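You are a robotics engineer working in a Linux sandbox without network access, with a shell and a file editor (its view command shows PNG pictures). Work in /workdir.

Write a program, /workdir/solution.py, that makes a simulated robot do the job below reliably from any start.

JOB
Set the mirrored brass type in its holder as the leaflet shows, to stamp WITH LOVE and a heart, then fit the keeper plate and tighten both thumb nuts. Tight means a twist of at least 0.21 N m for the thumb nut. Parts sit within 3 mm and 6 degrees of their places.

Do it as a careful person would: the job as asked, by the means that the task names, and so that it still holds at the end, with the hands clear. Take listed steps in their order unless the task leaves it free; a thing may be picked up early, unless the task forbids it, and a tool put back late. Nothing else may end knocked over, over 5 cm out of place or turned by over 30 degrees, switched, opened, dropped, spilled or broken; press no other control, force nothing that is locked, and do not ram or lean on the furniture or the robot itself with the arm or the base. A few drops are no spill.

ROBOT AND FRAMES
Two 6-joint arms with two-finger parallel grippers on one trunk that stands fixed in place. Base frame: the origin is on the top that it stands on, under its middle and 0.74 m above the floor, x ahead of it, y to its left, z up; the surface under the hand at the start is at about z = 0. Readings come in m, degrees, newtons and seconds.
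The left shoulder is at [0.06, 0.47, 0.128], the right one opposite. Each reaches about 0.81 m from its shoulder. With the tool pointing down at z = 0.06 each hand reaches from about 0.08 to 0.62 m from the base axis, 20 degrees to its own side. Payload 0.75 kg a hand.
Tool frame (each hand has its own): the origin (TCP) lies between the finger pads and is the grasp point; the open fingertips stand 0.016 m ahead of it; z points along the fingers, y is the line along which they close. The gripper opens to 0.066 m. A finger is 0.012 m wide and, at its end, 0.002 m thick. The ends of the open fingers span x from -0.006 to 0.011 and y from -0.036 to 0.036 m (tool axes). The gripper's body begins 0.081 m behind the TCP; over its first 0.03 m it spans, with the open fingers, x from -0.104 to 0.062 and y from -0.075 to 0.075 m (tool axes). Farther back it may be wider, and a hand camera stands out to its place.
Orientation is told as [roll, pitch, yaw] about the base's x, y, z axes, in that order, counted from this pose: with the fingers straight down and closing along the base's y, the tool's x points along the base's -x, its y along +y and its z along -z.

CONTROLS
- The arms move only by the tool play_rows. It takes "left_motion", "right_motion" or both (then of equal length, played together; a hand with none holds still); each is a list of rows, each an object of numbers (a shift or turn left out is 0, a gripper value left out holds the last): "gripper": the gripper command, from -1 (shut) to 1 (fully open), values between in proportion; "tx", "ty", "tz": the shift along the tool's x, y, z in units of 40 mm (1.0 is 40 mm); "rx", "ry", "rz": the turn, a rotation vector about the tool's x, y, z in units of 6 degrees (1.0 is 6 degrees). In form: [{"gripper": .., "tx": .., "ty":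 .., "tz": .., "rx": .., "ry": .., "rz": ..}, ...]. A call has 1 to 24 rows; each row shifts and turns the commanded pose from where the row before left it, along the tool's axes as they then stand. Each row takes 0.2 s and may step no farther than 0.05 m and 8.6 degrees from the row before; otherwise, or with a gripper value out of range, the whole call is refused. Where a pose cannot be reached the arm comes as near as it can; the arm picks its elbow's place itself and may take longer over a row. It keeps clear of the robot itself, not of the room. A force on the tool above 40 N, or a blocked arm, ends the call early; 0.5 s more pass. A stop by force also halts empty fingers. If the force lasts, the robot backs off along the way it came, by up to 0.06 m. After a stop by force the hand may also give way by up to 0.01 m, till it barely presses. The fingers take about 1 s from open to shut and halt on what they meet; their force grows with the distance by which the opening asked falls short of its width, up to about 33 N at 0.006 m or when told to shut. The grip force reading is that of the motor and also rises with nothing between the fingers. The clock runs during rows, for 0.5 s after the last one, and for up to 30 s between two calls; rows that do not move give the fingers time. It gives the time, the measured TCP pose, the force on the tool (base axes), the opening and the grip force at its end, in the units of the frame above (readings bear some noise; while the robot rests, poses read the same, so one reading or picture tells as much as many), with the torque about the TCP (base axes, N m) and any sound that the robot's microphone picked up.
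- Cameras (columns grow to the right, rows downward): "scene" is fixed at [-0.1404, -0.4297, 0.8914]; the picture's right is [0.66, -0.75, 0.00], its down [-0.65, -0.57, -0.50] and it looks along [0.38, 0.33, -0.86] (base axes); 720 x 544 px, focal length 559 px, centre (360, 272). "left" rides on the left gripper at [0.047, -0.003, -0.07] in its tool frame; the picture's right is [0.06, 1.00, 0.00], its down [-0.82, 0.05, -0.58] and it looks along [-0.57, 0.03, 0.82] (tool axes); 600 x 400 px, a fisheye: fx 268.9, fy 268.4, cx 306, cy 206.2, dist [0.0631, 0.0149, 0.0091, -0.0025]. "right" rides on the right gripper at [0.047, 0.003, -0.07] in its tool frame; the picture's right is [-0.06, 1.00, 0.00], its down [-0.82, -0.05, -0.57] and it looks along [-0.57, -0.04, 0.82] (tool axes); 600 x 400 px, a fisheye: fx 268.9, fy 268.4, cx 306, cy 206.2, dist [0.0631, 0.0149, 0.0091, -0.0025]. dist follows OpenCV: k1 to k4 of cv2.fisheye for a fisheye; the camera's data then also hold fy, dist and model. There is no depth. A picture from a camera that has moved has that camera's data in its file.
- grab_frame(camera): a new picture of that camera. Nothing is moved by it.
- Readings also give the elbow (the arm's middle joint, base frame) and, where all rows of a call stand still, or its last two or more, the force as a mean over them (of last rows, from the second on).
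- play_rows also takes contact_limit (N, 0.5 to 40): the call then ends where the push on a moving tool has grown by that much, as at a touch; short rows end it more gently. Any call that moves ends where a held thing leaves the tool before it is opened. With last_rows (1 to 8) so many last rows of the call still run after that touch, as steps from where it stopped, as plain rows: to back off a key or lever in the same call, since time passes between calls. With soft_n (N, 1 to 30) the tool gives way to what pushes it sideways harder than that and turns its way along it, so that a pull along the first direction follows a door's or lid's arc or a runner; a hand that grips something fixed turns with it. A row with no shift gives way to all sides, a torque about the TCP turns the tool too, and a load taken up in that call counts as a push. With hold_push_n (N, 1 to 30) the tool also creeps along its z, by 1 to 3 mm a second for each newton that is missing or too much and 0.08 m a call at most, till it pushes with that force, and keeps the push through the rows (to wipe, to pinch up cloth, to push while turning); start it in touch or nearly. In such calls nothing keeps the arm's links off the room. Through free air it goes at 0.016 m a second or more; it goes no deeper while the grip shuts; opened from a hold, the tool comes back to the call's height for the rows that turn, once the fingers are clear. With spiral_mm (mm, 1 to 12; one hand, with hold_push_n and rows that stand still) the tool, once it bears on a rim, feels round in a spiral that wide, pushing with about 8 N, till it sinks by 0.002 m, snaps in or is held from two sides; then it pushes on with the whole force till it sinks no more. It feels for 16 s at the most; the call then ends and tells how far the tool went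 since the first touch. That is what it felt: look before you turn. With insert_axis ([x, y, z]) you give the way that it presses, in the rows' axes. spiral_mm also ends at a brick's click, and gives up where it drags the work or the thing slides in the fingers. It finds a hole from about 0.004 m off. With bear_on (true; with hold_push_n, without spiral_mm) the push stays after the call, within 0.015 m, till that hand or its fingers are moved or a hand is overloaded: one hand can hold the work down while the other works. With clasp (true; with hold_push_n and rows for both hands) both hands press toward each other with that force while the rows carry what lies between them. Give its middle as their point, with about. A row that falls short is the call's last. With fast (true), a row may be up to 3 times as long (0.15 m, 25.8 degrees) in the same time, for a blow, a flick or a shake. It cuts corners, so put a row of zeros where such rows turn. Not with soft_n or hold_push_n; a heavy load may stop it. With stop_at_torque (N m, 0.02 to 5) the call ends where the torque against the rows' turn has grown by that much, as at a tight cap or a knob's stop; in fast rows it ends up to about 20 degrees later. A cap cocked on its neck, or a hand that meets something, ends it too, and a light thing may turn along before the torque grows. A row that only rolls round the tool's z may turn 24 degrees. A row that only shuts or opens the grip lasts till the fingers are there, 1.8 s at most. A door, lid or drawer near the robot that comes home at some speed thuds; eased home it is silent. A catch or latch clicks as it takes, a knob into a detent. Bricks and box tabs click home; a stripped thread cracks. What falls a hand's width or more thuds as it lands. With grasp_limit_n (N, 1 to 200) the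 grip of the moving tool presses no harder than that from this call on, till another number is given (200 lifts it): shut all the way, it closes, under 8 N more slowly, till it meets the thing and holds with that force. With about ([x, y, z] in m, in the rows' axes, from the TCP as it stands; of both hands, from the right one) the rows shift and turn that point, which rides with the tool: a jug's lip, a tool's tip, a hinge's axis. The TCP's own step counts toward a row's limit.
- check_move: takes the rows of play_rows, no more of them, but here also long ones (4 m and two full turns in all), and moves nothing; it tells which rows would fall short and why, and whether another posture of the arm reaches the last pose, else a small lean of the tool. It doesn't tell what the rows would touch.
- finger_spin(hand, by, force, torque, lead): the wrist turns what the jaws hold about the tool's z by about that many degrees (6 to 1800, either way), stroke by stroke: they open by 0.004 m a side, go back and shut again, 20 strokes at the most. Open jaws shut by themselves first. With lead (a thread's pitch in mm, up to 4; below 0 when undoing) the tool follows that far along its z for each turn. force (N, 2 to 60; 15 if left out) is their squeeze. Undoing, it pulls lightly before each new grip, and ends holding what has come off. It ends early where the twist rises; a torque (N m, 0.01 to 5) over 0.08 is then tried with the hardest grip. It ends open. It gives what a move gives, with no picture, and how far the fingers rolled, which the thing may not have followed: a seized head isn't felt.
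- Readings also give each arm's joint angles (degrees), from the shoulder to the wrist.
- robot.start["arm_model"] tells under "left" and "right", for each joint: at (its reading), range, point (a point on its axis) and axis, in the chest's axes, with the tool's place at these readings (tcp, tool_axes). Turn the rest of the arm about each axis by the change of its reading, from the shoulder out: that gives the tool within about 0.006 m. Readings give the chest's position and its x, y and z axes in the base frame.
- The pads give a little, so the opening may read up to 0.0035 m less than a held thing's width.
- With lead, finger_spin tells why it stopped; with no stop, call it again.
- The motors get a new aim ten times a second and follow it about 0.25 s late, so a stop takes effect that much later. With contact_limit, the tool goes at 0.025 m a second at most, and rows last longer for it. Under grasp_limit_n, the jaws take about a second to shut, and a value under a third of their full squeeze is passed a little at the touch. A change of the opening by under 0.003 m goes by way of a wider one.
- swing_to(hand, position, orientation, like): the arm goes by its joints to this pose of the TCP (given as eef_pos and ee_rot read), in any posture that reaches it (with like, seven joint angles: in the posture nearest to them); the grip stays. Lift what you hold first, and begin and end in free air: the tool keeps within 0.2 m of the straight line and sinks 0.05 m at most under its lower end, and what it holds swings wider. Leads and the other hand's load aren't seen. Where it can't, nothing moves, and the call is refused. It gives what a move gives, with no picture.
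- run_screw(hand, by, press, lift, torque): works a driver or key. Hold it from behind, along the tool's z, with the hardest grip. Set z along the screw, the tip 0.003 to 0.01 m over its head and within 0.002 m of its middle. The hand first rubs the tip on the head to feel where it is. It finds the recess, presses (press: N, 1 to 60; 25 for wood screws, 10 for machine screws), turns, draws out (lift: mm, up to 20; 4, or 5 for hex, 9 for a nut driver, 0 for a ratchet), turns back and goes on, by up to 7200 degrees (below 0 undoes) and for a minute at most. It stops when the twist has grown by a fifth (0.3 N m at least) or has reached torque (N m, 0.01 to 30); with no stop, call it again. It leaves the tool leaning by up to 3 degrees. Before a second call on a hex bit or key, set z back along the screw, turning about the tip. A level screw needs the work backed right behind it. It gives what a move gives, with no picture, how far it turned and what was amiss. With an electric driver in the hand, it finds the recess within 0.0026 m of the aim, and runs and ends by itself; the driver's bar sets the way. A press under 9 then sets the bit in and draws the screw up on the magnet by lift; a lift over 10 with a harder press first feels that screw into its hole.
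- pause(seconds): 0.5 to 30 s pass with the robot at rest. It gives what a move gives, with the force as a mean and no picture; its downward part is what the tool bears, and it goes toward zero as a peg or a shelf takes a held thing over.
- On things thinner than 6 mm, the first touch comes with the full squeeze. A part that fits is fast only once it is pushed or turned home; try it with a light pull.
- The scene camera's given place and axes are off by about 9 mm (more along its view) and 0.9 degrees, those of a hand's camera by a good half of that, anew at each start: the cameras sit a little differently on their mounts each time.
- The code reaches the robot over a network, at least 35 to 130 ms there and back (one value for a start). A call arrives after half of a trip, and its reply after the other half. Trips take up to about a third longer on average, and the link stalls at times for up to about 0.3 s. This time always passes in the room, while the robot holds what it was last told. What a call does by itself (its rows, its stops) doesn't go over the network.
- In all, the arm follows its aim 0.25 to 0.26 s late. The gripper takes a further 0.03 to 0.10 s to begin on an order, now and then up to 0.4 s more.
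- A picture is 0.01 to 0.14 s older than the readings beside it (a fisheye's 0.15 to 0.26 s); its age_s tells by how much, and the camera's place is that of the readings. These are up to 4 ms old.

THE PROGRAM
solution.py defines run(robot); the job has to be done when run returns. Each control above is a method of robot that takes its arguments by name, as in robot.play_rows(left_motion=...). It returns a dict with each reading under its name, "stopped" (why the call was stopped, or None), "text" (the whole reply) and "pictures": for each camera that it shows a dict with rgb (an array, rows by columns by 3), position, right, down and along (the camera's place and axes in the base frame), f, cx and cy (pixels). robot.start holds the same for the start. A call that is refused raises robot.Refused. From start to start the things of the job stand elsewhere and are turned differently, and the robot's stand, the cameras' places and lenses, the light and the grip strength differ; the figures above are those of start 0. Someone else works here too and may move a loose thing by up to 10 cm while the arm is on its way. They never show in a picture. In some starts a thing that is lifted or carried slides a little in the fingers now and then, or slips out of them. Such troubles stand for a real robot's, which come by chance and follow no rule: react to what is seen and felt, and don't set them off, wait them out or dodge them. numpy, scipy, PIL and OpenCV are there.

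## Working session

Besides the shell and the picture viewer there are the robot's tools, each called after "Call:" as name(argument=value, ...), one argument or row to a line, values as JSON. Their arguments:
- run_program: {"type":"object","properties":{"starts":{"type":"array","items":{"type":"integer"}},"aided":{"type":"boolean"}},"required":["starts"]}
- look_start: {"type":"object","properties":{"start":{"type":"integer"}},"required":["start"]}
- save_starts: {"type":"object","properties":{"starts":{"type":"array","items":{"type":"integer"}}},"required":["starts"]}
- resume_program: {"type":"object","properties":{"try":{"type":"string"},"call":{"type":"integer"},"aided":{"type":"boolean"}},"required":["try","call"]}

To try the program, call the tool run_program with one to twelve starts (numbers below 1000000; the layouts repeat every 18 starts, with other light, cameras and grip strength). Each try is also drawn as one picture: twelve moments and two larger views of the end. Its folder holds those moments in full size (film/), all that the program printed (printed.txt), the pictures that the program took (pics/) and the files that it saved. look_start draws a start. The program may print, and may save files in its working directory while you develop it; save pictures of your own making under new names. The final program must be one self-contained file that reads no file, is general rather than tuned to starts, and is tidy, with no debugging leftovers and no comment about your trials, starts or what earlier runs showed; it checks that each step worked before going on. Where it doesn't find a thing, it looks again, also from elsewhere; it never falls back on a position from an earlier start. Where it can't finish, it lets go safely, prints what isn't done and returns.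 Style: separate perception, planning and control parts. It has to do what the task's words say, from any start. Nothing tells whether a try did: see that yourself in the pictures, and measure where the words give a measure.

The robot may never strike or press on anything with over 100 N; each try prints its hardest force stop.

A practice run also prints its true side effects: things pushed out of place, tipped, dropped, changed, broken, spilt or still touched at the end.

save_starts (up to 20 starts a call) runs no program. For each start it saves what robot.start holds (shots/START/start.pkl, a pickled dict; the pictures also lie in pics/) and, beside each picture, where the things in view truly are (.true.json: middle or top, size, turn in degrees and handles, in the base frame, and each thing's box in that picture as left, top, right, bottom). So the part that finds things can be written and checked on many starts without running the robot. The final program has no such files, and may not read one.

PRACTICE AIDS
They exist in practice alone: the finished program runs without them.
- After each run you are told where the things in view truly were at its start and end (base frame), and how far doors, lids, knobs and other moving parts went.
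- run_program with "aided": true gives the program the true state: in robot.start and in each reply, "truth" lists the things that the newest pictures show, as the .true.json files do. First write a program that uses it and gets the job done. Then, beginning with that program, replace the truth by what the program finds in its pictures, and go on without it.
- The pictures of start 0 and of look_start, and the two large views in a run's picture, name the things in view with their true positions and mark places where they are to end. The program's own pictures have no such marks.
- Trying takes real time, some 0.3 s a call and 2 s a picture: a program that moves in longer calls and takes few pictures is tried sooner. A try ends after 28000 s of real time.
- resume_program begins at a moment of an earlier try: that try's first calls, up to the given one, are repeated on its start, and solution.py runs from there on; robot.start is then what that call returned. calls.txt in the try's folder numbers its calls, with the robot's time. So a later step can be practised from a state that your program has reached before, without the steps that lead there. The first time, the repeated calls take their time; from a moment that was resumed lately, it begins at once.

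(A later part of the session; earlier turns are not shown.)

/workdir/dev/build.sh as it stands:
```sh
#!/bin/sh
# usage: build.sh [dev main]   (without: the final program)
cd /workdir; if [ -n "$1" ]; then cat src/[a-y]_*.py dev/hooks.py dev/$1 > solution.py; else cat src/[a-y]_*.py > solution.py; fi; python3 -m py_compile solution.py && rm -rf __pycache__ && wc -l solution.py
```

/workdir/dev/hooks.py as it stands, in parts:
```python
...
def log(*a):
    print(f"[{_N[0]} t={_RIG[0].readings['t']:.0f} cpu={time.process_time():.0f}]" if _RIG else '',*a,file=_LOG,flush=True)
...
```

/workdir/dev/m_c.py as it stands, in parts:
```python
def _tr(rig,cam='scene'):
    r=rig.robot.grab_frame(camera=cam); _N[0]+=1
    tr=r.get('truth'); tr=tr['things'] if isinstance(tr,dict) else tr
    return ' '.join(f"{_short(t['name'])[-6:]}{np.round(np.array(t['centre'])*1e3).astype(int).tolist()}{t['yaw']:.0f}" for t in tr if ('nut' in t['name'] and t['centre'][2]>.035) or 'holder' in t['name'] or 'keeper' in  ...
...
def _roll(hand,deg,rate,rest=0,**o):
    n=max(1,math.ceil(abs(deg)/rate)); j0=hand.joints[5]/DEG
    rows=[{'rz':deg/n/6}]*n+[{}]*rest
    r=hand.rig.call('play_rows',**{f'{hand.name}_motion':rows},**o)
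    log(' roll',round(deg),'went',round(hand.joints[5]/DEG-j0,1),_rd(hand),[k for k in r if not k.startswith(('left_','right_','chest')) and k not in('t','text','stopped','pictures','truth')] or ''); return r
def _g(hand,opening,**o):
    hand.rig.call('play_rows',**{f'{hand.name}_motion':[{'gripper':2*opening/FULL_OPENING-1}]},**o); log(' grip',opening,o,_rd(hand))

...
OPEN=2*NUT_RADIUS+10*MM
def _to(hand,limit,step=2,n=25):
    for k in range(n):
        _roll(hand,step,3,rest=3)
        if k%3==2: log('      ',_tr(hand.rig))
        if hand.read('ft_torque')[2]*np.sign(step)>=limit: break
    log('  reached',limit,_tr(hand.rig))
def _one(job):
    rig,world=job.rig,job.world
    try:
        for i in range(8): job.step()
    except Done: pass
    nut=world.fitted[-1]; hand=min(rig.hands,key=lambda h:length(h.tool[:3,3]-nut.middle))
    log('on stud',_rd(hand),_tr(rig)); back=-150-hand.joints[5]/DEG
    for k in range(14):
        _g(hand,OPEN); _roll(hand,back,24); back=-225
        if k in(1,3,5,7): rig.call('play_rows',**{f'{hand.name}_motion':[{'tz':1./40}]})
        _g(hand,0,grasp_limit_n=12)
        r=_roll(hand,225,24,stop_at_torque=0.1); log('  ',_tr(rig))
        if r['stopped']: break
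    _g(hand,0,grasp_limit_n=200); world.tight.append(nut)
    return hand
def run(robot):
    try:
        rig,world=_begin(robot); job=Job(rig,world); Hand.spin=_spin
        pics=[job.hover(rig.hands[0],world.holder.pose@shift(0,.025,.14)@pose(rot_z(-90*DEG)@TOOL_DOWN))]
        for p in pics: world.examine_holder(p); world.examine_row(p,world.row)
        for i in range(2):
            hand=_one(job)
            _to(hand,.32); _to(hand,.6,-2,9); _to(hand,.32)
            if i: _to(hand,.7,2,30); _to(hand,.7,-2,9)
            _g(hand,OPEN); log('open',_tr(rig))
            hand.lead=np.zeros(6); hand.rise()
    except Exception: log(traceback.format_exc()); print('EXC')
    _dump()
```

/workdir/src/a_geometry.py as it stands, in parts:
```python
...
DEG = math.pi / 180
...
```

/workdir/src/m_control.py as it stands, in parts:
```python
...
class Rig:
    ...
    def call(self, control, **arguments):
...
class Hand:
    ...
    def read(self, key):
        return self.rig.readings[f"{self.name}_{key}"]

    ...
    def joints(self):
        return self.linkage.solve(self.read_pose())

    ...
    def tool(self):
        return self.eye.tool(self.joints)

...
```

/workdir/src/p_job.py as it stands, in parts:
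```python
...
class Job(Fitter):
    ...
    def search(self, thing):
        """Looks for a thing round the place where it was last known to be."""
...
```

```bash
cd /workdir; python3 - <<'E'
s=open('/workdir/dev/m_c.py').read()
s=s.replace(""",[k for k in r if not k.startswith(('left_','right_','chest')) and k not in('t','text','stopped','pictures','truth')] or '')""",""",[k for k in r if not k.startswith(('left','right','chest')) and k not in('t','text','stopped','pictures','truth')] or '')""")
s=s.replace("""        if k in(1,3,5,7): rig.call('play_rows',**{f'{hand.name}_motion':[{'tz':1./40}]})
""","""        if hand.tool[2,3]<.0555: rig.call('play_rows',**{f'{hand.name}_motion':[{'tz':-1.5/40}]})
""")
s=s.replace("""    _g(hand,0,grasp_limit_n=200); world.tight""","""    log([t for t in rig.robot.grab_frame(camera='scene')['truth'] if 'nut' in t['name']]); log(r['text'])
    _g(hand,OPEN); _roll(hand,-45*int((hand.joints[5]/DEG+160)/45),24)
    _g(hand,0,grasp_limit_n=200); world.tight""")
s=s.replace("""            _to(hand,.32); _to(hand,.6,-2,9); _to(hand,.32)
            if i: _to(hand,.7,2,30); _to(hand,.7,-2,9)
""","""            _to(hand,1.3,3,60)
""")
s=s.replace("        if k%3==2: log('      ',_tr(hand.rig))","        log('      ',_tr(hand.rig))")
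s=s.replace("""    tr=r.get('truth');""","""    tr=r.get('truth');""")
s=s.replace("""log([t for t in rig.robot.grab_frame(camera='scene')['truth'] if 'nut' in t['name']])""","""tr=rig.robot.grab_frame(camera='scene')['truth']; log([t for t in (tr['things'] if isinstance(tr,dict) else tr) if 'nut' in t['name']])""")
open('/workdir/dev/m_c.py','w').write(s)
E
dev/build.sh m_c.py
```

```text
2356 solution.py
```

Call:
resume_program(
  try="014_start8",
  call=235,
  aided=true,
)

```text
start 8: the program ran to its end; ended at 757 s after 394 calls; force stops 0; side effects: none; picture: runs/021_start8/film.png
truly, at the start (base frame, m): steel type holder middle [0.252, 0.06, 0.027], turned -90.0 degrees; letter w type block middle [0.419, 0.278, 0.025], turned 28.0 degrees; letter i type block middle [0.419, -0.246, 0.025], turned 57.0 degrees; letter t type block middle [0.284, -0.134, 0.025], turned -26.0 degrees; letter h type block middle [0.25, -0.228, 0.025], turned 98.0 degrees; blank type block middle [0.144, 0.14, 0.013], turned 158.0 degrees; letter l type block middle [0.396, 0.081, 0.025], turned -132.0 degrees; letter o type block middle [0.432, 0.093, 0.025], turned -162.0 degrees; letter v type block middle [0.345, -0.248, 0.025], turned 144.0 degrees; letter e type block middle [0.151, 0.023, 0.017], turned 32.0 degrees; heart type block middle [0.377, 0.288, 0.025], turned -98.0 degrees; black keeper plate middle [0.34, 0.06, 0.023], turned -90.0 degrees; thumb nut middle [0.431, 0.03, 0.015], turned -44.0 degrees; thumb nut middle [0.445, -0.116, 0.012], turned -63.0 degrees; letter n type block middle [0.295, 0.26, 0.025], turned -90.0 degrees; letter s type block middle [0.35, 0.26, 0.025], turned -90.0 degrees
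truly, at the end (base frame, m): steel type holder middle [0.257, 0.073, 0.027], turned -91.0 degrees; letter w type block middle [0.255, 0.008, 0.039], turned -90.0 degrees; letter i type block middle [0.256, 0.022, 0.039], turned 90.0 degrees; letter t type block middle [0.256, 0.037, 0.039], turned -90.0 degrees; letter h type block middle [0.256, 0.051, 0.039], turned 90.0 degrees; blank type block middle [0.256, 0.065, 0.035], turned 90.0 degrees; letter l type block middle [0.256, 0.079, 0.039], turned -90.0 degrees; letter o type block middle [0.257, 0.093, 0.039], turned 90.0 degrees; letter v type block middle [0.257, 0.107, 0.039], turned -90.0 degrees; letter e type block middle [0.257, 0.122, 0.039], turned -90.0 degrees; heart type block middle [0.257, 0.137, 0.039], turned -90.0 degrees; black keeper plate middle [0.256, 0.074, 0.032], turned -90.0 degrees; thumb nut middle [0.243, 0.174, 0.041], turned 29.0 degrees; thumb nut middle [0.255, -0.039, 0.041], turned -88.0 degrees; letter n type block middle [0.296, 0.261, 0.025], turned -90.0 degrees; letter a type block middle [0.241, 0.291, 0.025], turned -90.0 degrees
```

```bash
cd /workdir; python3 - <<'E'
import re
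L=open('runs/021_start8/log.txt').read().split('\n'); i=next(k for k,l in enumerate(L) if 'on stud' in l)
out=[]
for k in range(i,len(L)):
    l=L[k]
    if 'on stud' in l or "'name'" in l or 'STOP' in l: print(l[:700])
    m=re.search(r'roll 3 went ([-\d.]+) j6=([-\d.]+) tq=([-\d.]+) w=([\d.]+) p=\[\s*([-\d.]+)\s+([-\d.]+)\s+([-\d.]+)',l)
    if m:
        t=re.sub(r'^\[[^\]]*\]\s*','',L[k+1]).replace(', ',',').replace('holder','H').replace('keeper','K').replace('nut','N').replace(',27]',']').replace(',32]',']')
        print(f"j6 {float(m[2]):.0f} tq {m[3]} w {m[4]} p {float(m[5]):.0f},{float(m[6]):.0f},{float(m[7]):.0f}",t)
E
```

```text
[288 t=431 cpu=2] on stud j6=-4.44 tq=0.02 w=25.0 p=[255.5 -53.6  59. ] holder[252, 60, 27]-90 keeper[252, 61, 32]-90 nut[253, -51, 47]-42
[340 t=519 cpu=2] play_rows {'stop_at_torque': 0.1} STOP stopped in row 10 (right hand): the torque grew by the amount asked; the commanded pose is now the measured one | right joints allow a turn about the tool's z of: [150.0, -200.0] / stopped in row 10 (right hand): the torque grew by the amount asked; the commanded pose is now the measured one
[341 t=519 cpu=2] [{'name': 'thumb nut', 'centre': [0.431, 0.03, 0.015], 'size': [0.028, 0.028, 0.013], 'yaw': -44.0, 'tilt': 0, 'foot_top_z': [0.008, 0.021]}, {'name': 'thumb nut', 'centre': [0.252, -0.052, 0.041], 'size': [0.028, 0.028, 0.013], 'yaw': -68.0, 'tilt': 0, 'foot_top_z': [0.035, 0.048]}]
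j6 -153 tq 0.21 w 25.2 p 253,-56,56 H[252,60]-90 K[252,61]-90 N[252,-52,41]-70
j6 -151 tq 0.29 w 25.2 p 253,-56,56 H[252,60]-90 K[252,61]-90 N[252,-52,41]-73
j6 -148 tq 0.36 w 25.2 p 253,-56,56 H[252,60]-90 K[252,61]-90 N[252,-52,41]-76
j6 -145 tq 0.47 w 25.2 p 253,-56,56 H[252,60]-90 K[252,61]-90 N[252,-52,41]-79
j6 -142 tq 0.49 w 25.2 p 253,-56,56 H[252,60]-90 K[252,61]-90 N[252,-52,41]-81
j6 -139 tq 0.49 w 25.3 p 253,-56,56 H[252,60]-90 K[252,61]-90 N[252,-52,41]-83
j6 -136 tq 0.5 w 25.7 p 254,-55,56 H[252,60]-90 K[252,61]-90 N[252,-52,41]-83
j6 -133 tq 0.43 w 26.1 p 254,-55,56 H[252,60]-90 K[252,61]-90 N[252,-52,41]-84
j6 -130 tq 0.45 w 26.4 p 254,-55,56 H[252,60]-90 K[252,61]-90 N[252,-52,41]-84
j6 -127 tq 0.42 w 26.5 p 254,-55,56 H[252,60]-90 K[251,61]-90 N[251,-52,41]-85
j6 -124 tq 0.36 w 27.0 p 254,-55,56 H[251,60]-90 K[251,61]-90 N[250,-52,41]-85
j6 -120 tq 0.31 w 27.0 p 254,-55,56 H[251,60]-91 K[251,61]-90 N[250,-52,41]-85
j6 -117 tq 0.14 w 26.4 p 255,-55,57 H[251,60]-91 K[251,61]-90 N[250,-52,41]-85
j6 -114 tq 0.1 w 25.8 p 256,-56,56 H[251,60]-91 K[251,61]-90 N[250,-52,41]-86
j6 -111 tq 0.12 w 25.3 p 257,-56,56 H[251,60]-91 K[251,61]-90 N[250,-52,41]-86
j6 -108 tq 0.1 w 25.1 p 257,-57,56 H[251,60]-91 K[250,61]-90 N[250,-52,41]-86
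j6 -105 tq 0.18 w 24.7 p 258,-57,56 H[251,60]-91 K[250,61]-90 N[250,-52,41]-86
j6 -102 tq 0.21 w 24.6 p 258,-57,56 H[251,60]-91 K[250,61]-90 N[249,-52,41]-86
j6 -99 tq 0.33 w 24.7 p 259,-58,56 H[251,60]-91 K[250,61]-90 N[249,-52,41]-86
j6 -96 tq 0.08 w 24.3 p 260,-58,56 H[251,60]-91 K[250,61]-90 N[249,-52,41]-86
j6 -94 tq 0.48 w 23.8 p 260,-59,56 H[251,60]-91 K[250,61]-90 N[249,-52,41]-86
j6 -91 tq 0.63 w 23.8 p 260,-59,56 H[251,60]-91 K[250,61]-90 N[249,-52,41]-88
j6 -87 tq 0.05 w 22.2 p 260,-60,56 H[251,60]-91 K[250,61]-90 N[249,-52,41]-89
j6 -84 tq 0.06 w 21.5 p 260,-61,56 H[251,60]-91 K[250,61]-90 N[249,-52,41]-89
j6 -81 tq -0.05 w 20.2 p 260,-62,57 H[251,60]-91 K[250,61]-90 N[249,-52,41]-89
j6 -78 tq 0.17 w 19.9 p 260,-62,57 H[251,60]-91 K[250,61]-90 N[249,-52,41]-89
j6 -75 tq 0.13 w 19.3 p 261,-63,56 H[251,60]-91 K[250,61]-90 N[249,-52,41]-89
j6 -72 tq 0.08 w 18.0 p 261,-64,57 H[251,60]-91 K[250,61]-90 N[249,-52,41]-89
j6 -70 tq 0.38 w 18.0 p 261,-64,57 H[251,60]-91 K[250,61]-90 N[249,-52,41]-89
j6 -66 tq -0.08 w 16.0 p 261,-65,57 H[251,61]-91 K[250,62]-90 N[249,-51,41]-89
j6 -62 tq -0.02 w 14.4 p 260,-65,57 H[251,61]-91 K[250,62]-90 N[250,-51,41]-89
j6 -60 tq -0.04 w 13.0 p 260,-66,57 H[251,62]-91 K[251,63]-90 N[250,-50,41]-89
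j6 -57 tq 0.02 w 11.6 p 260,-66,57 H[251,62]-91 K[251,63]-90 N[250,-50,41]-88
j6 -54 tq 0.04 w 10.9 p 260,-66,57 H[251,62]-91 K[251,64]-90 N[250,-50,41]-88
j6 -51 tq 0.1 w 9.6 p 260,-66,57 H[251,63]-91 K[251,64]-90 N[250,-49,41]-88
j6 -48 tq 0.09 w 9.2 p 260,-66,57 H[251,64]-90 K[251,65]-90 N[251,-48,41]-88
j6 -45 tq 0.13 w 8.7 p 260,-66,57 H[252,64]-90 K[251,65]-90 N[251,-48,41]-88
[419 t=577 cpu=3] play_rows {} STOP stopped in row 3 (right hand): the held thing left the tool; the commanded pose is now the measured one | right joints allow a turn about the tool's z of: [210.0, -130.0] / stopped in row 3 (right hand): the held thing left the tool; the commanded pose is now the measured one
j6 -43 tq -0.03 w 0.0 p 258,-66,57 H[253,68]-90 K[252,69]-90 N[253,-44,41]-88
j6 -40 tq 0.02 w 0.0 p 258,-65,57 H[253,68]-90 K[252,69]-90 N[253,-44,41]-88
j6 -37 tq 0.05 w 0.0 p 258,-66,57 H[253,68]-90 K[252,69]-90 N[253,-44,41]-88
j6 -34 tq 0.04 w 0.0 p 258,-65,58 H[253,68]-90 K[252,69]-90 N[253,-44,41]-88
j6 -31 tq 0.05 w 0.0 p 258,-65,58 H[253,68]-90 K[252,69]-90 N[253,-44,41]-88
j6 -28 tq 0.05 w 0.0 p 258,-65,58 H[253,68]-90 K[252,69]-90 N[253,-44,41]-88
j6 -25 tq 0.06 w 0.0 p 258,-65,58 H[253,68]-90 K[252,69]-90 N[253,-44,41]-88
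j6 -22 tq 0.03 w 0.0 p 258,-66,58 H[253,68]-90 K[252,69]-90 N[253,-44,41]-88
j6 -19 tq 0.02 w 0.0 p 258,-66,58 H[253,68]-90 K[252,69]-90 N[253,-44,41]-88
j6 -16 tq 0.04 w 0.0 p 258,-66,58 H[253,68]-90 K[252,69]-90 N[253,-44,41]-88
j6 -13 tq 0.03 w 0.0 p 258,-66,58 H[253,68]-90 K[252,69]-90 N[253,-44,41]-88
j6 -10 tq 0.06 w 0.0 p 257,-66,58 H[253,68]-90 K[252,69]-90 N[253,-44,41]-88
j6 -7 tq 0.06 w 0.0 p 257,-66,58 H[253,68]-90 K[252,69]-90 N[253,-44,41]-88
j6 -4 tq 0.03 w 0.0 p 257,-66,58 H[253,68]-90 K[252,69]-90 N[253,-44,41]-88
j6 -1 tq 0.06 w 0.0 p 257,-66,58 H[253,68]-90 K[252,69]-90 N[253,-44,41]-88
j6 2 tq 0.03 w 0.0 p 256,-66,58 H[253,68]-90 K[252,69]-90 N[253,-44,41]-88
j6 5 tq 0.03 w 0.0 p 256,-66,58 H[253,68]-90 K[252,69]-89 N[253,-44,41]-88
j6 8 tq 0.02 w 0.0 p 256,-66,58 H[253,68]-90 K[252,69]-89 N[253,-44,41]-88
j6 11 tq 0.03 w 0.0 p 256,-66,58 H[253,68]-90 K[253,70]-89 N[253,-44,41]-88
j6 14 tq 0.06 w 0.0 p 256,-66,58 H[253,68]-90 K[253,70]-89 N[253,-44,41]-88
j6 17 tq 0.07 w 0.0 p 256,-66,58 H[253,68]-90 K[253,70]-89 N[253,-44,41]-88
j6 20 tq 0.03 w 0.0 p 255,-66,58 H[253,68]-90 K[253,70]-89 N[253,-44,41]-88
j6 23 tq 0.04 w 0.0 p 255,-66,58 H[253,68]-90 K[253,70]-89 N[253,-44,41]-88
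[495 t=658 cpu=10] on stud j6=6.16 tq=-0.02 w=25.0 p=[256.5 168.4  60.6] holder[253, 74, 27]-90 keeper[253, 75, 32]-89 nut[253, 172, 49]-41 nut[254, -38, 41]-87
[499 t=666 cpu=10] play_rows {'stop_at_torque': 0.1} STOP stopped in row 6 (left hand): the torque grew by the amount asked; the commanded pose is now the measured one | left joints allow a turn about the tool's z of: [210.0, -140.0] / stopped in row 6 (left hand): the torque grew by the amount asked; the commanded pose is now the measured one
[500 t=666 cpu=10] [{'name': 'thumb nut', 'centre': [0.242, 0.176, 0.045], 'size': [0.028, 0.028, 0.013], 'yaw': -152.0, 'tilt': 27, 'foot_top_z': [0.03, 0.06]}, {'name': 'thumb nut', 'centre': [0.255, -0.038, 0.041], 'size': [0.028, 0.028, 0.013], 'yaw': -88.0, 'tilt': 0, 'foot_top_z': [0.035, 0.048]}]
j6 -123 tq 0.06 w 27.0 p 249,169,58 H[256,74]-91 K[255,75]-90 N[246,174,42]-155 N[255,-38,41]-88
j6 -119 tq 0.02 w 27.0 p 249,169,58 H[256,74]-91 K[255,75]-90 N[245,174,42]-158 N[255,-38,41]-88
j6 -117 tq 0.09 w 27.0 p 249,169,58 H[256,74]-91 K[255,75]-90 N[246,174,42]-161 N[255,-38,41]-88
j6 -113 tq 0.04 w 27.0 p 249,169,58 H[256,74]-91 K[255,75]-90 N[245,174,42]-164 N[255,-38,41]-88
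j6 -111 tq 0.05 w 27.0 p 249,170,58 H[256,74]-91 K[255,75]-90 N[246,174,42]-167 N[255,-38,41]-88
j6 -108 tq 0.03 w 27.0 p 249,169,58 H[256,74]-91 K[255,75]-90 N[245,174,42]-170 N[255,-38,41]-88
j6 -104 tq 0.03 w 27.0 p 249,169,58 H[256,74]-91 K[255,75]-90 N[245,174,42]-173 N[255,-38,41]-88
j6 -102 tq 0.04 w 27.0 p 249,169,58 H[256,74]-91 K[255,75]-90 N[245,174,42]-176 N[255,-38,41]-88
j6 -98 tq 0.03 w 27.0 p 249,169,58 H[256,74]-91 K[255,75]-90 N[245,174,42]-179 N[255,-38,41]-88
j6 -95 tq 0.02 w 27.0 p 248,170,58 H[256,74]-91 K[255,75]-90 N[245,174,42]178 N[255,-38,41]-88
j6 -93 tq 0.08 w 27.0 p 248,170,58 H[256,74]-91 K[255,75]-90 N[245,174,42]175 N[255,-38,41]-88
j6 -90 tq 0.09 w 27.0 p 248,170,58 H[256,74]-91 K[255,75]-90 N[245,175,42]172 N[255,-38,41]-88
j6 -86 tq 0.03 w 27.0 p 248,170,58 H[256,74]-91 K[255,75]-90 N[244,174,42]169 N[255,-38,41]-88
j6 -84 tq 0.05 w 27.0 p 248,170,58 H[256,74]-91 K[255,75]-90 N[245,175,42]166 N[255,-38,41]-88
j6 -80 tq 0.09 w 27.0 p 248,169,58 H[256,74]-91 K[255,75]-90 N[245,173,42]163 N[255,-38,41]-88
j6 -78 tq 0.08 w 27.0 p 249,169,58 H[256,74]-91 K[255,75]-90 N[245,174,42]160 N[255,-38,41]-88
j6 -74 tq 0.04 w 27.0 p 249,169,58 H[256,74]-91 K[255,75]-90 N[246,173,42]157 N[255,-38,41]-88
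j6 -72 tq 0.08 w 27.0 p 249,169,58 H[256,74]-91 K[255,75]-90 N[246,174,42]154 N[255,-38,41]-88
j6 -68 tq 0.03 w 27.0 p 249,169,58 H[256,74]-91 K[255,75]-90 N[246,174,42]151 N[255,-38,41]-88
j6 -66 tq 0.07 w 27.0 p 250,169,58 H[256,74]-91 K[255,75]-90 N[246,174,42]148 N[255,-38,41]-88
j6 -63 tq 0.07 w 27.0 p 249,169,58 H[256,74]-91 K[255,75]-90 N[246,174,42]145 N[255,-38,41]-88
j6 -59 tq 0.06 w 27.0 p 249,169,58 H[256,74]-91 K[255,75]-90 N[246,173,42]142 N[255,-38,41]-88
j6 -57 tq 0.06 w 27.0 p 249,169,58 H[256,74]-91 K[255,75]-90 N[246,173,42]139 N[255,-38,41]-88
j6 -53 tq 0.07 w 27.0 p 249,169,58 H[256,74]-91 K[255,75]-90 N[246,173,42]136 N[255,-38,41]-88
j6 -51 tq 0.06 w 27.0 p 250,169,58 H[256,74]-91 K[255,75]-90 N[246,173,42]133 N[255,-38,41]-88
j6 -47 tq 0.04 w 27.0 p 249,169,58 H[256,74]-91 K[255,75]-90 N[245,173,42]130 N[255,-38,41]-88
j6 -45 tq 0.08 w 27.0 p 249,169,58 H[256,74]-91 K[255,75]-90 N[246,173,42]127 N[255,-38,41]-88
j6 -42 tq 0.07 w 27.0 p 249,169,58 H[256,74]-91 K[255,75]-90 N[245,173,42]124 N[255,-38,41]-88
j6 -38 tq 0.01 w 27.0 p 249,169,58 H[256,74]-91 K[255,75]-90 N[245,173,42]121 N[255,-38,41]-88
j6 -36 tq 0.03 w 27.0 p 249,169,58 H[256,74]-91 K[255,75]-90 N[245,173,42]118 N[255,-38,41]-88
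j6 -32 tq 0.02 w 27.0 p 249,169,58 H[256,74]-91 K[255,75]-90 N[245,173,42]115 N[255,-38,41]-88
j6 -30 tq 0.09 w 27.0 p 249,169,58 H[256,74]-91 K[255,75]-90 N[245,173,42]112 N[255,-38,41]-88
j6 -27 tq 0.04 w 27.0 p 248,169,58 H[256,74]-91 K[255,75]-90 N[244,174,42]109 N[255,-38,41]-88
j6 -24 tq 0.07 w 27.0 p 248,170,58 H[256,74]-91 K[255,75]-90 N[244,174,42]106 N[255,-38,41]-88
j6 -21 tq 0.07 w 27.0 p 247,170,58 H[256,74]-91 K[255,75]-90 N[243,174,42]103 N[255,-38,41]-88
j6 -18 tq 0.05 w 27.0 p 247,169,58 H[256,74]-91 K[255,75]-90 N[243,173,42]100 N[255,-38,41]-88
j6 -14 tq 0.02 w 27.0 p 247,169,58 H[256,74]-91 K[255,75]-90 N[243,173,42]97 N[255,-38,41]-88
j6 -12 tq 0.03 w 27.0 p 247,169,58 H[256,74]-91 K[255,75]-90 N[243,173,42]94 N[255,-38,41]-88
j6 -8 tq 0.03 w 27.0 p 248,168,58 H[256,74]-91 K[255,75]-90 N[244,172,42]91 N[255,-38,41]-88
j6 -6 tq 0.04 w 27.0 p 248,168,58 H[256,74]-91 K[255,75]-90 N[244,172,42]88 N[255,-38,41]-88
j6 -3 tq 0.05 w 27.0 p 247,168,58 H[256,74]-91 K[255,75]-90 N[243,172,42]85 N[255,-38,41]-88
j6 0 tq 0.04 w 27.0 p 247,169,58 H[256,74]-91 K[256,75]-90 N[243,173,42]82 N[255,-38,41]-88
j6 4 tq 0.13 w 27.0 p 247,169,58 H[256,74]-91 K[256,75]-90 N[243,173,42]79 N[255,-38,41]-88
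j6 6 tq 0.09 w 27.0 p 246,169,58 H[256,74]-91 K[256,75]-90 N[242,173,42]76 N[255,-38,41]-88
j6 9 tq 0.14 w 27.0 p 246,169,58 H[256,74]-91 K[256,75]-90 N[242,173,42]73 N[255,-38,41]-88
j6 12 tq 0.12 w 27.0 p 246,169,58 H[256,74]-91 K[256,75]-90 N[242,173,42]70 N[255,-38,41]-88
j6 15 tq 0.15 w 27.0 p 246,169,58 H[256,74]-91 K[256,75]-90 N[242,173,42]67 N[255,-38,41]-88
j6 18 tq 0.13 w 27.0 p 245,169,58 H[256,73]-91 K[256,75]-90 N[241,174,42]64 N[255,-39,41]-88
j6 21 tq 0.17 w 27.0 p 245,170,58 H[256,73]-91 K[256,75]-90 N[241,174,42]61 N[255,-39,41]-88
j6 24 tq 0.21 w 26.6 p 245,170,58 H[256,73]-91 K[256,75]-90 N[240,174,42]58 N[255,-39,41]-88
j6 27 tq 0.19 w 26.6 p 244,170,58 H[256,73]-91 K[256,74]-90 N[240,175,42]55 N[255,-39,41]-88
j6 30 tq 0.19 w 26.6 p 244,170,58 H[257,73]-91 K[256,74]-90 N[240,175,42]52 N[255,-39,41]-88
j6 33 tq 0.17 w 26.6 p 244,170,58 H[257,73]-91 K[256,74]-90 N[239,175,42]49 N[255,-39,41]-88
j6 36 tq 0.06 w 26.9 p 246,168,58 H[257,73]-91 K[256,74]-90 N[242,173,42]46 N[255,-39,41]-88
j6 40 tq 0.04 w 26.9 p 247,168,58 H[257,73]-91 K[256,74]-90 N[243,173,42]43 N[255,-39,41]-88
j6 42 tq 0.03 w 26.9 p 248,169,58 H[257,73]-91 K[256,74]-90 N[243,173,42]40 N[255,-39,41]-88
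j6 46 tq 0.04 w 26.9 p 248,169,58 H[257,73]-91 K[256,74]-90 N[243,173,42]37 N[255,-39,41]-88
j6 48 tq 0.05 w 26.9 p 248,169,58 H[257,73]-91 K[256,74]-90 N[244,174,42]34 N[255,-39,41]-88
j6 52 tq 0.04 w 26.9 p 247,169,58 H[257,73]-91 K[256,74]-90 N[243,173,42]31 N[255,-39,41]-88
j6 54 tq 0.03 w 26.9 p 248,170,58 H[257,73]-91 K[256,74]-90 N[243,174,42]28 N[255,-39,41]-88
```

```bash
cd /workdir; cat src/c_vision.py; sed -n 1,147p src/d_calibrate.py
```

```text
# ======================================================================================
# Perception: pictures and edges
# ======================================================================================

class Lens:
    """A fisheye lens."""

    def __init__(self, data):
        self.focal = np.array([data["f"], data["fy"]])
        self.centre = np.array([data["cx"], data["cy"]])
        self.dist = data["dist"]
        self.angles = np.linspace(0, 1.5, 600)
        self.radii = self.bend(self.angles)

    def bend(self, angle):
        square, (k1, k2, k3, k4) = angle * angle, self.dist
        return angle * (1 + square * (k1 + square * (k2 + square * (k3 + square * k4))))

    def project(self, points):
        radius = np.hypot(points[..., 0], points[..., 1]) + 1e-12
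        scale = self.bend(np.minimum(np.arctan2(radius, points[..., 2]), 1.5)) / radius
        return self.centre + self.focal * points[..., :2] * scale[..., None]

    def rays(self, pixels):
        flat = (pixels - self.centre) / self.focal
        radius = length(flat)[..., None] + 1e-12
        angle = np.interp(radius, self.radii, self.angles)
        return np.concatenate([flat * np.sin(angle) / radius, np.cos(angle)], -1)


class Picture:
    """A hand camera's picture, with the state of the arm in which it was taken."""

    def __init__(self, rgb, eye, joints, opening):
        self.rgb, self.eye, self.lens = np.ascontiguousarray(rgb), eye, eye.lens
        self.joints, self.opening = joints, opening
        self.camera = eye.camera(joints)
        self.clear = np.ones(rgb.shape[:2], np.uint8)
        self.light = np.percentile(rgb[20:200:8, 60:540:8].mean(-1), 70)

    def cover_fingers(self):
        """Marks what the fingers and the rim of the lens hide."""
        self.clear[:] = 0
        cv2.circle(self.clear, tuple(int(v) for v in self.lens.centre), 325, 1, -1)
        self.clear[:4] = self.clear[-4:] = self.clear[:, :4] = self.clear[:, -4:] = 0
        share = np.linspace(0, 1, 5)[:, None, None]
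        rim = (FINGER_COVER[:-1] * (1 - share) + FINGER_COVER[1:] * share).swapaxes(0, 1)
        for side in (-1, 1):
            points = (rim.reshape(-1, 3) + [0, self.opening / 2, 0]) * [1, side, 1]
            pixels = self.lens.project(apply(inverse(self.eye.mount), points))
            corner = [[self.lens.centre[0] + side * 600, 600], [pixels[0, 0], 600]]
            cv2.fillPoly(self.clear, [np.round(np.vstack([pixels, corner])).astype(np.int32)], 0)

    def without(self, things):
        """A copy of the picture in which these things are covered."""
        picture = copy.copy(self)
        picture.clear = self.clear.copy()
        for thing in things:
            for corners in self.project(apply(thing.pose, thing.shape.corners(0.8 * MM))):
                cv2.fillConvexPoly(picture.clear, cv2.convexHull(np.round(corners).astype(np.int32)), 0)
        return picture

    def project(self, points):
        return self.lens.project((points - self.camera[:3, 3]) @ self.camera[:3, :3])

    def rays(self, pixels):
        return self.lens.rays(pixels) @ self.camera[:3, :3].T

    def shows(self, pixels):
        height, width = self.clear.shape
        return self.clear[np.clip(pixels[..., 1] + 0.5, 0, height - 1).astype(int),
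                          np.clip(pixels[..., 0] + 0.5, 0, width - 1).astype(int)] > 0

    def sample(self, pixels):
        """Colours at a two-dimensional array of pixels."""
        return cv2.remap(self.rgb, pixels.astype(np.float32), None, cv2.INTER_LINEAR,
                         borderMode=cv2.BORDER_REPLICATE).astype(np.float32)


def peaks(steps, values):
    """Place and height of the highest inner peak of each row; the height is 0 without a peak."""
    rows, best = np.arange(len(values)), values[:, 1:-1].argmax(1) + 1
    before, top, after = (values[rows, best + k] for k in (-1, 0, 1))
    fine = np.clip(0.5 * (before - after) / np.minimum(before - 2 * top + after, -1e-9), -1, 1)
    return (steps[best] + fine * (steps[1] - steps[0]),
            np.where((top >= before) & (top >= after), top, 0))


def seek_edges(picture, pixels, normals, reach, cue):
    """Looks along each normal for an edge: its offset in pixels and whether one was found."""
    steps = np.arange(-reach - 1.5, reach + 1.6, 0.5)
    lines = pixels[:, None] + steps[:, None] * normals[:, None]
    along = 1.2 * normals[:, None, ::-1] * [1, -1]
    colours = (picture.sample(lines - along) + picture.sample(lines)
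               + picture.sample(lines + along)) / 3
    change, steps = length(colours[:, 4:] - colours[:, :-4]), steps[2:-2]
    if cue is None:
        offsets, strength = peaks(steps, change)
        return offsets, strength > 12
    value = cue(colours)
    rough, rise = peaks(steps, (value[:, 4:] - value[:, :-4]) * (1 - 0.3 * (steps / reach) ** 2))
    offsets, strength = peaks(steps, change * (np.abs(steps - rough[:, None]) < 1.6))
    return np.where(strength > 0, offsets, rough), rise > 0.025


class Marks:
    """Edge points of a thing, each with the plane through the camera in which it was seen."""

    def __init__(self, picture, points, pixels, normals, reach, cue, weight=1.0):
        self.picture, self.sought = picture, len(points)
        self.points, self.planes, self.weight = points, points, weight
        if len(points):
            offsets, found = seek_edges(picture, pixels, normals, reach, cue)
            pixels = pixels + offsets[:, None] * normals
            found &= picture.shows(pixels)
            pixels, along = pixels[found], normals[found, ::-1] * [1, -1]
            self.points = points[found]
            self.planes = unit(cross(picture.lens.rays(pixels), picture.lens.rays(pixels + along)))

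    def errors(self, where):
        """Misses in pixels, and how they change with a step of the thing in its own axes."""
        view = inverse(self.picture.camera) @ where
        seen = apply(view, self.points)
        planes = self.planes * (self.picture.lens.focal[0] / length(seen))[:, None]
        own = planes @ view[:3, :3]
        return (planes * seen).sum(1), np.hstack([own, cross(self.points, own)])

    def equations(self, where, scale):
        """Robustly weighted normal equations for a step of the thing."""
        errors, slopes = self.errors(where)
        weighted = slopes.T * (self.weight / (1 + (errors / scale) ** 2) ** 2 / scale ** 2)
        return weighted @ slopes, weighted @ errors

    def hits(self, where, within=1.0):
        return int((np.abs(self.errors(where)[0]) < within).sum())


def mark_shape(picture, shape, where, reach):
    """Seeks the outline of a shape, and its inner edges too once the pose is nearly right."""
    points, pixels, normals, outer = shape.outline(picture, where, reach <= 3 or shape is MATS)
    marks = [Marks(picture, points[outer], pixels[outer], normals[outer], reach, shape.cue)]
    if reach <= 3 and not outer.all():
        marks.append(Marks(picture, points[~outer], pixels[~outer], normals[~outer], 2.5, None, 0.5))
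    return marks


def fit_edges(mark, where, reaches, trust):
    """Moves a thing onto its edges; gives its pose and the share of the edge points that fit.

    mark(pose, reach) gives the Marks; trust is the information matrix of the first pose.
    """
    first, marks = where, []
    for reach in reaches:
        marks = mark(where, reach)
        for _ in range(4):
            matrix, vector = trust.copy(), trust @ step_between(first, where)
            for group in marks:
                more = group.equations(where, max(reach / 4, 0.6))
                matrix, vector = matrix + more[0], vector + more[1]
            where = where @ step_pose(-np.linalg.solve(matrix, vector))
    return where, sum(m.hits(where) for m in marks) / max(sum(m.sought for m in marks), 20)


def fit_shape(pictures, shape, where, reaches, trust):
    return fit_edges(lambda now, reach: [m for p in pictures for m in mark_shape(p, shape, now, reach)],
                     where, reaches, trust)


def ground_grid(x_range, y_range, height, cell):
    xs, ys = (np.arange(*span, cell, dtype=np.float32) for span in (x_range, y_range))
    return np.stack(np.broadcast_arrays(xs[:, None], ys[None], np.float32(height)), -1)


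# ======================================================================================
# Perception: where the hands truly are
# ======================================================================================

class Eye:
    """The true pose of a hand and of its camera as a function of the joint readings.

    The unknowns are a step of the arm's foot, an offset of each joint, a step of the tool
    on the wrist and the camera's mount on the tool.
    """

    TRUST = stiffness([3 * MM] * 3, [0.7 * DEG] * 3, [3 * DEG] * 6, [1.5 * MM] * 3, [0.3 * DEG] * 3)

    def __init__(self, linkage, data, tool):
        self.linkage, self.lens = linkage, Lens(data)
        axes = np.array([data["right"], data["down"], data["along"]]).T
        self.mount = inverse(tool) @ pose(rotation(rotation_vector(axes)), data["position"])
        self.foot = pose(None, linkage.shoulder)
        self.wood = 0.2  # yellowness of the table in this camera
        self.set(np.zeros(18))

    def set(self, values):
        self.values, self.offsets = values, values[6:12]
        self.base = self.foot @ step_pose(values[:6]) @ inverse(self.foot)
        self.flange = step_pose(values[12:])

    def tool(self, joints):
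        return self.base @ self.linkage.forward(joints + self.offsets) @ self.flange

    def camera(self, joints):
        return self.tool(joints) @ self.mount

    def joints(self, tool):
        """The joint readings at which the tool truly has this pose."""
        return self.linkage.solve(inverse(self.base) @ tool @ inverse(self.flange)) - self.offsets

    def slopes(self, joints):
        """Step of the camera, in its own axes, for a change of each unknown."""
        to_camera = adjoint(inverse(self.mount))
        return np.hstack([adjoint(inverse(self.camera(joints)) @ self.foot),
                          to_camera @ self.linkage.jacobian(joints + self.offsets), to_camera])

    def fit_mount(self, pictures):
        """Finds the camera's place on the tool from the outline of the fingers."""
        def mark(tool, reach):
            marks = []
            for picture, side in itertools.product(pictures, (-1, 1)):
                edges = (FINGER_EDGES + [0, picture.opening / 2, 0]) * [1, side, 1]
                shares = np.linspace(0.1, 0.88, 10), np.linspace(0.25, 0.75, 4), np.linspace(0.1, 0.88, 10)
                points, ahead = (np.vstack([a + (s[:, None] + more) * (b - a) for (a, b), s in zip(edges, shares)])
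                                 for more in (0, 0.01))
                pixels = picture.project(apply(tool, points))
                normals = unit(picture.project(apply(tool, ahead)) - pixels)[:, ::-1] * [side, -side]
                marks.append(Marks(picture, points, pixels, normals, reach,
                                   lambda colours: 0.1 * brightness(colours)))
            return marks

        for picture in pictures:
            picture.camera, picture.clear[:] = np.eye(4), 1
        tool, share = fit_edges(mark, inverse(self.mount), (36, 24, 12, 5, 3),
                                stiffness([5 * MM] * 3, [0.3 * DEG] * 3))
        self.mount = inverse(tool)
        return share


def footprint(boxes, yaw, cell, half, grow=0.0):
    """Top view of boxes as a 0/1 picture whose rows run along x, centred on the origin."""
    rows, columns = (round(h / cell) for h in half)
    canvas = np.zeros((2 * rows + 1, 2 * columns + 1), np.float32)
    for low, high in boxes:
        low, high = low[:2] - grow, high[:2] + grow
        corners = np.array([low, (low[0], high[1]), high, (high[0], low[1])]) @ rot_z(yaw)[:2, :2].T
        corners = (corners / cell + [rows, columns])[:, ::-1]
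        cv2.fillConvexPoly(canvas, np.round(corners * 16).astype(np.int32), 1.0, shift=4)
    return canvas


def match_footprint(votes, grid, boxes, yaws, half, band):
    """Best planar pose of a footprint on a map that is positive on the thing, negative off it."""
    cell, best = float(grid[1, 0, 0] - grid[0, 0, 0]), (-np.inf, None)
    for yaw in yaws:
        inner = footprint(boxes, yaw, cell, half)
        template = 2 * inner - footprint(boxes, yaw, cell, half, band)
        scores = cv2.matchTemplate(votes, template / np.abs(template).sum(), cv2.TM_CCORR)
        row, column = np.unravel_index(scores.argmax(), scores.shape)
        if scores[row, column] > best[0]:
            x, y, _ = grid[row + inner.shape[0] // 2, column + inner.shape[1] // 2]
            best = float(scores[row, column]), pose(rot_z(yaw), (x, y, 0))
    return best


def vote_map(pictures, grid, judge):
    """Mean of a judgement of colours, from -1 to 1, over the pictures that show each grid point."""
    total, count = 0, 0
    for picture in pictures:
        pixels = picture.project(grid)
        shown = picture.shows(pixels)
        total, count = total + judge(picture.sample(pixels)) * shown, count + shown
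    return (total / np.maximum(count, 1)).astype(np.float32)


def green_vote(colours):
    return np.clip((-0.07 - redness(colours)) / 0.02, -1, 1)


def grey_vote(colours):
    return np.minimum(np.clip((0.05 - warmth(colours)) / 0.02, -1, 1), -green_vote(colours))


def mark_mats(picture):
    """Finds the mats in a picture whose camera pose is still rough: their pose and Marks."""
    grid = ground_grid((0.0, 0.5), (-0.5, 0.5), 8 * MM, 5 * MM)
    _, board = match_footprint(vote_map([picture], grid, green_vote), grid, MATS.boxes,
                               np.arange(-6, 7, 3) * DEG, (0.15, 0.34), 20 * MM)
    board, share = fit_shape([picture], MATS, board, (24, 12, 5),
                             stiffness([20 * MM] * 3, [3 * DEG] * 3))
    marks = mark_shape(picture, MATS, board, 3)[0]
    return (board, marks) if share > 0.6 and marks.hits(board) >= 40 else None


def find_bar(pictures, shape, board, height, skip=None):
    """Finds the holder or the keeper, both long and grey, anywhere in front of the leaflet."""
    x, y, _ = board[:3, 3]
    grid = ground_grid((x - 0.36, x + 0.27), (y - 0.36, y + 0.36), height + 8 * MM, 4 * MM)
    votes = vote_map(pictures, grid, grey_vote)
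    votes[(grid[..., 0] > x + 0.14) & (votes > 0)] = 0
    if skip is not None:
        votes[(np.abs(apply(inverse(skip), grid)[..., :2]) < HOLDER.boxes[0, 1, :2]).all(-1)] = -0.5
    score, where = match_footprint(votes, grid, shape.boxes, np.arange(-60, 61, 3) * DEG,
                                   (0.14, 0.15), 8 * MM)
    where[2, 3] = height
    where, share = fit_shape(pictures, shape, where, (14, 8, 4, 3),
                             stiffness([8 * MM] * 3, [2 * DEG, 5 * DEG, 3 * DEG]))
    return where if score > 0.3 and share > 0.4 else None


def adjust(eyes, poses, sightings, scales):
    """Fits the arms' unknowns and the poses of the things to all edges at once.

    poses maps names to poses, with "board" first; sightings are pairs of a name and Marks.
    Each picture may also stray a little from the arm's model.
    """
    pictures = list({id(m.picture): m.picture for _, m in sightings}.values())
    keys = [id(e) for e in eyes] + list(poses) + [id(p) for p in pictures]
    sizes = [18] * len(eyes) + [6] * (len(poses) + len(pictures))
    slot = {k: np.arange(end - size, end) for k, size, end in zip(keys, sizes, np.cumsum(sizes))}
    trust = np.zeros(sum(sizes))
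    values = np.zeros(sum(sizes))
    for eye in eyes:
        trust[slot[id(eye)]], values[slot[id(eye)]] = np.diag(Eye.TRUST), eye.values
    for picture in pictures:
        trust[slot[id(picture)]] = np.diag(stiffness([0.2 * MM] * 3, [0.04 * DEG] * 3))
    loose = np.diag(stiffness([0.1] * 3, [1.0] * 3)).copy()
    for name in poses:
        trust[slot[name]] = loose
    trust[slot["board"][2:5]] = 1e12  # the board lies flat on the table
    first = dict(poses)
    for scale in scales:
        matrix, vector = np.diag(trust), trust * values
        slopes = {}
        for picture in pictures:
            picture.camera = picture.eye.camera(picture.joints) @ step_pose(values[slot[id(picture)]])
            slopes[id(picture)] = np.hstack([picture.eye.slopes(picture.joints), np.eye(6)])
        for name, marks in sightings:
            picture = marks.picture
            local, pull = marks.equations(poses[name], scale)
            chain = np.hstack([np.eye(6), -adjoint(inverse(poses[name]) @ picture.camera)
                               @ slopes[id(picture)]])
            index = np.concatenate([slot[name], slot[id(picture.eye)], slot[id(picture)]])
            matrix[np.ix_(index, index)] += 0.2 * chain.T @ local @ chain
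            vector[index] += 0.2 * chain.T @ pull
        values -= np.linalg.solve(matrix, vector)
        for eye in eyes:
            eye.set(values[slot[id(eye)]].copy())
        for name in poses:
            poses[name] = first[name] @ step_pose(values[slot[name]])
    for picture in pictures:
        picture.camera = picture.eye.camera(picture.joints) @ step_pose(values[slot[id(picture)]])


def calibrate(eyes, pictures):
    """Calibrates both arms on the mats, the holder and the keeper; gives their poses, or None."""
    for eye in eyes:
        own = [p for p in pictures if p.eye is eye]
        if eye.fit_mount(own[:3]) < 0.6 and eye.fit_mount(own[3:6]) < 0.6:
            return None
        eye.wood = np.median([yellowness(p.rgb[20:180:8, 60:540:8].astype(float)) for p in own])
    for picture in pictures:
        picture.cover_fingers()
        picture.camera = picture.eye.camera(picture.joints)
    found = [f for f in map(mark_mats, pictures) if f]
    if any(sum(m.picture.eye is eye for _, m in found) < 3 for eye in eyes):
        return None
    poses = {"board": shift(*np.median([b[:2, 3] for b, _ in found], 0), 0)}
    adjust(eyes, poses, [("board", m) for _, m in found], (100, 50, 20, 8, 3, 1.5, 1))
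    for picture in pictures:
        picture.camera = picture.eye.camera(picture.joints)
    clearest = [m.picture for _, m in found]
    poses["holder"] = find_bar(clearest, HOLDER, poses["board"], 8 * MM)
    if poses["holder"] is None:
        return None
    poses["keeper"] = find_bar(clearest, KEEPER, poses["board"], 20 * MM, poses["holder"])
    if poses["keeper"] is None:
        return None
    shapes = {"board": MATS, "holder": HOLDER, "keeper": KEEPER}
    for reach in (6, 3, 3):
        sightings = [(name, marks) for picture in pictures for name, shape in shapes.items()
                     for marks in mark_shape(picture, shape, poses[name], reach)]
        adjust(eyes, poses, sightings, [max(reach / 4, 0.6)] * 3)
    return poses
```

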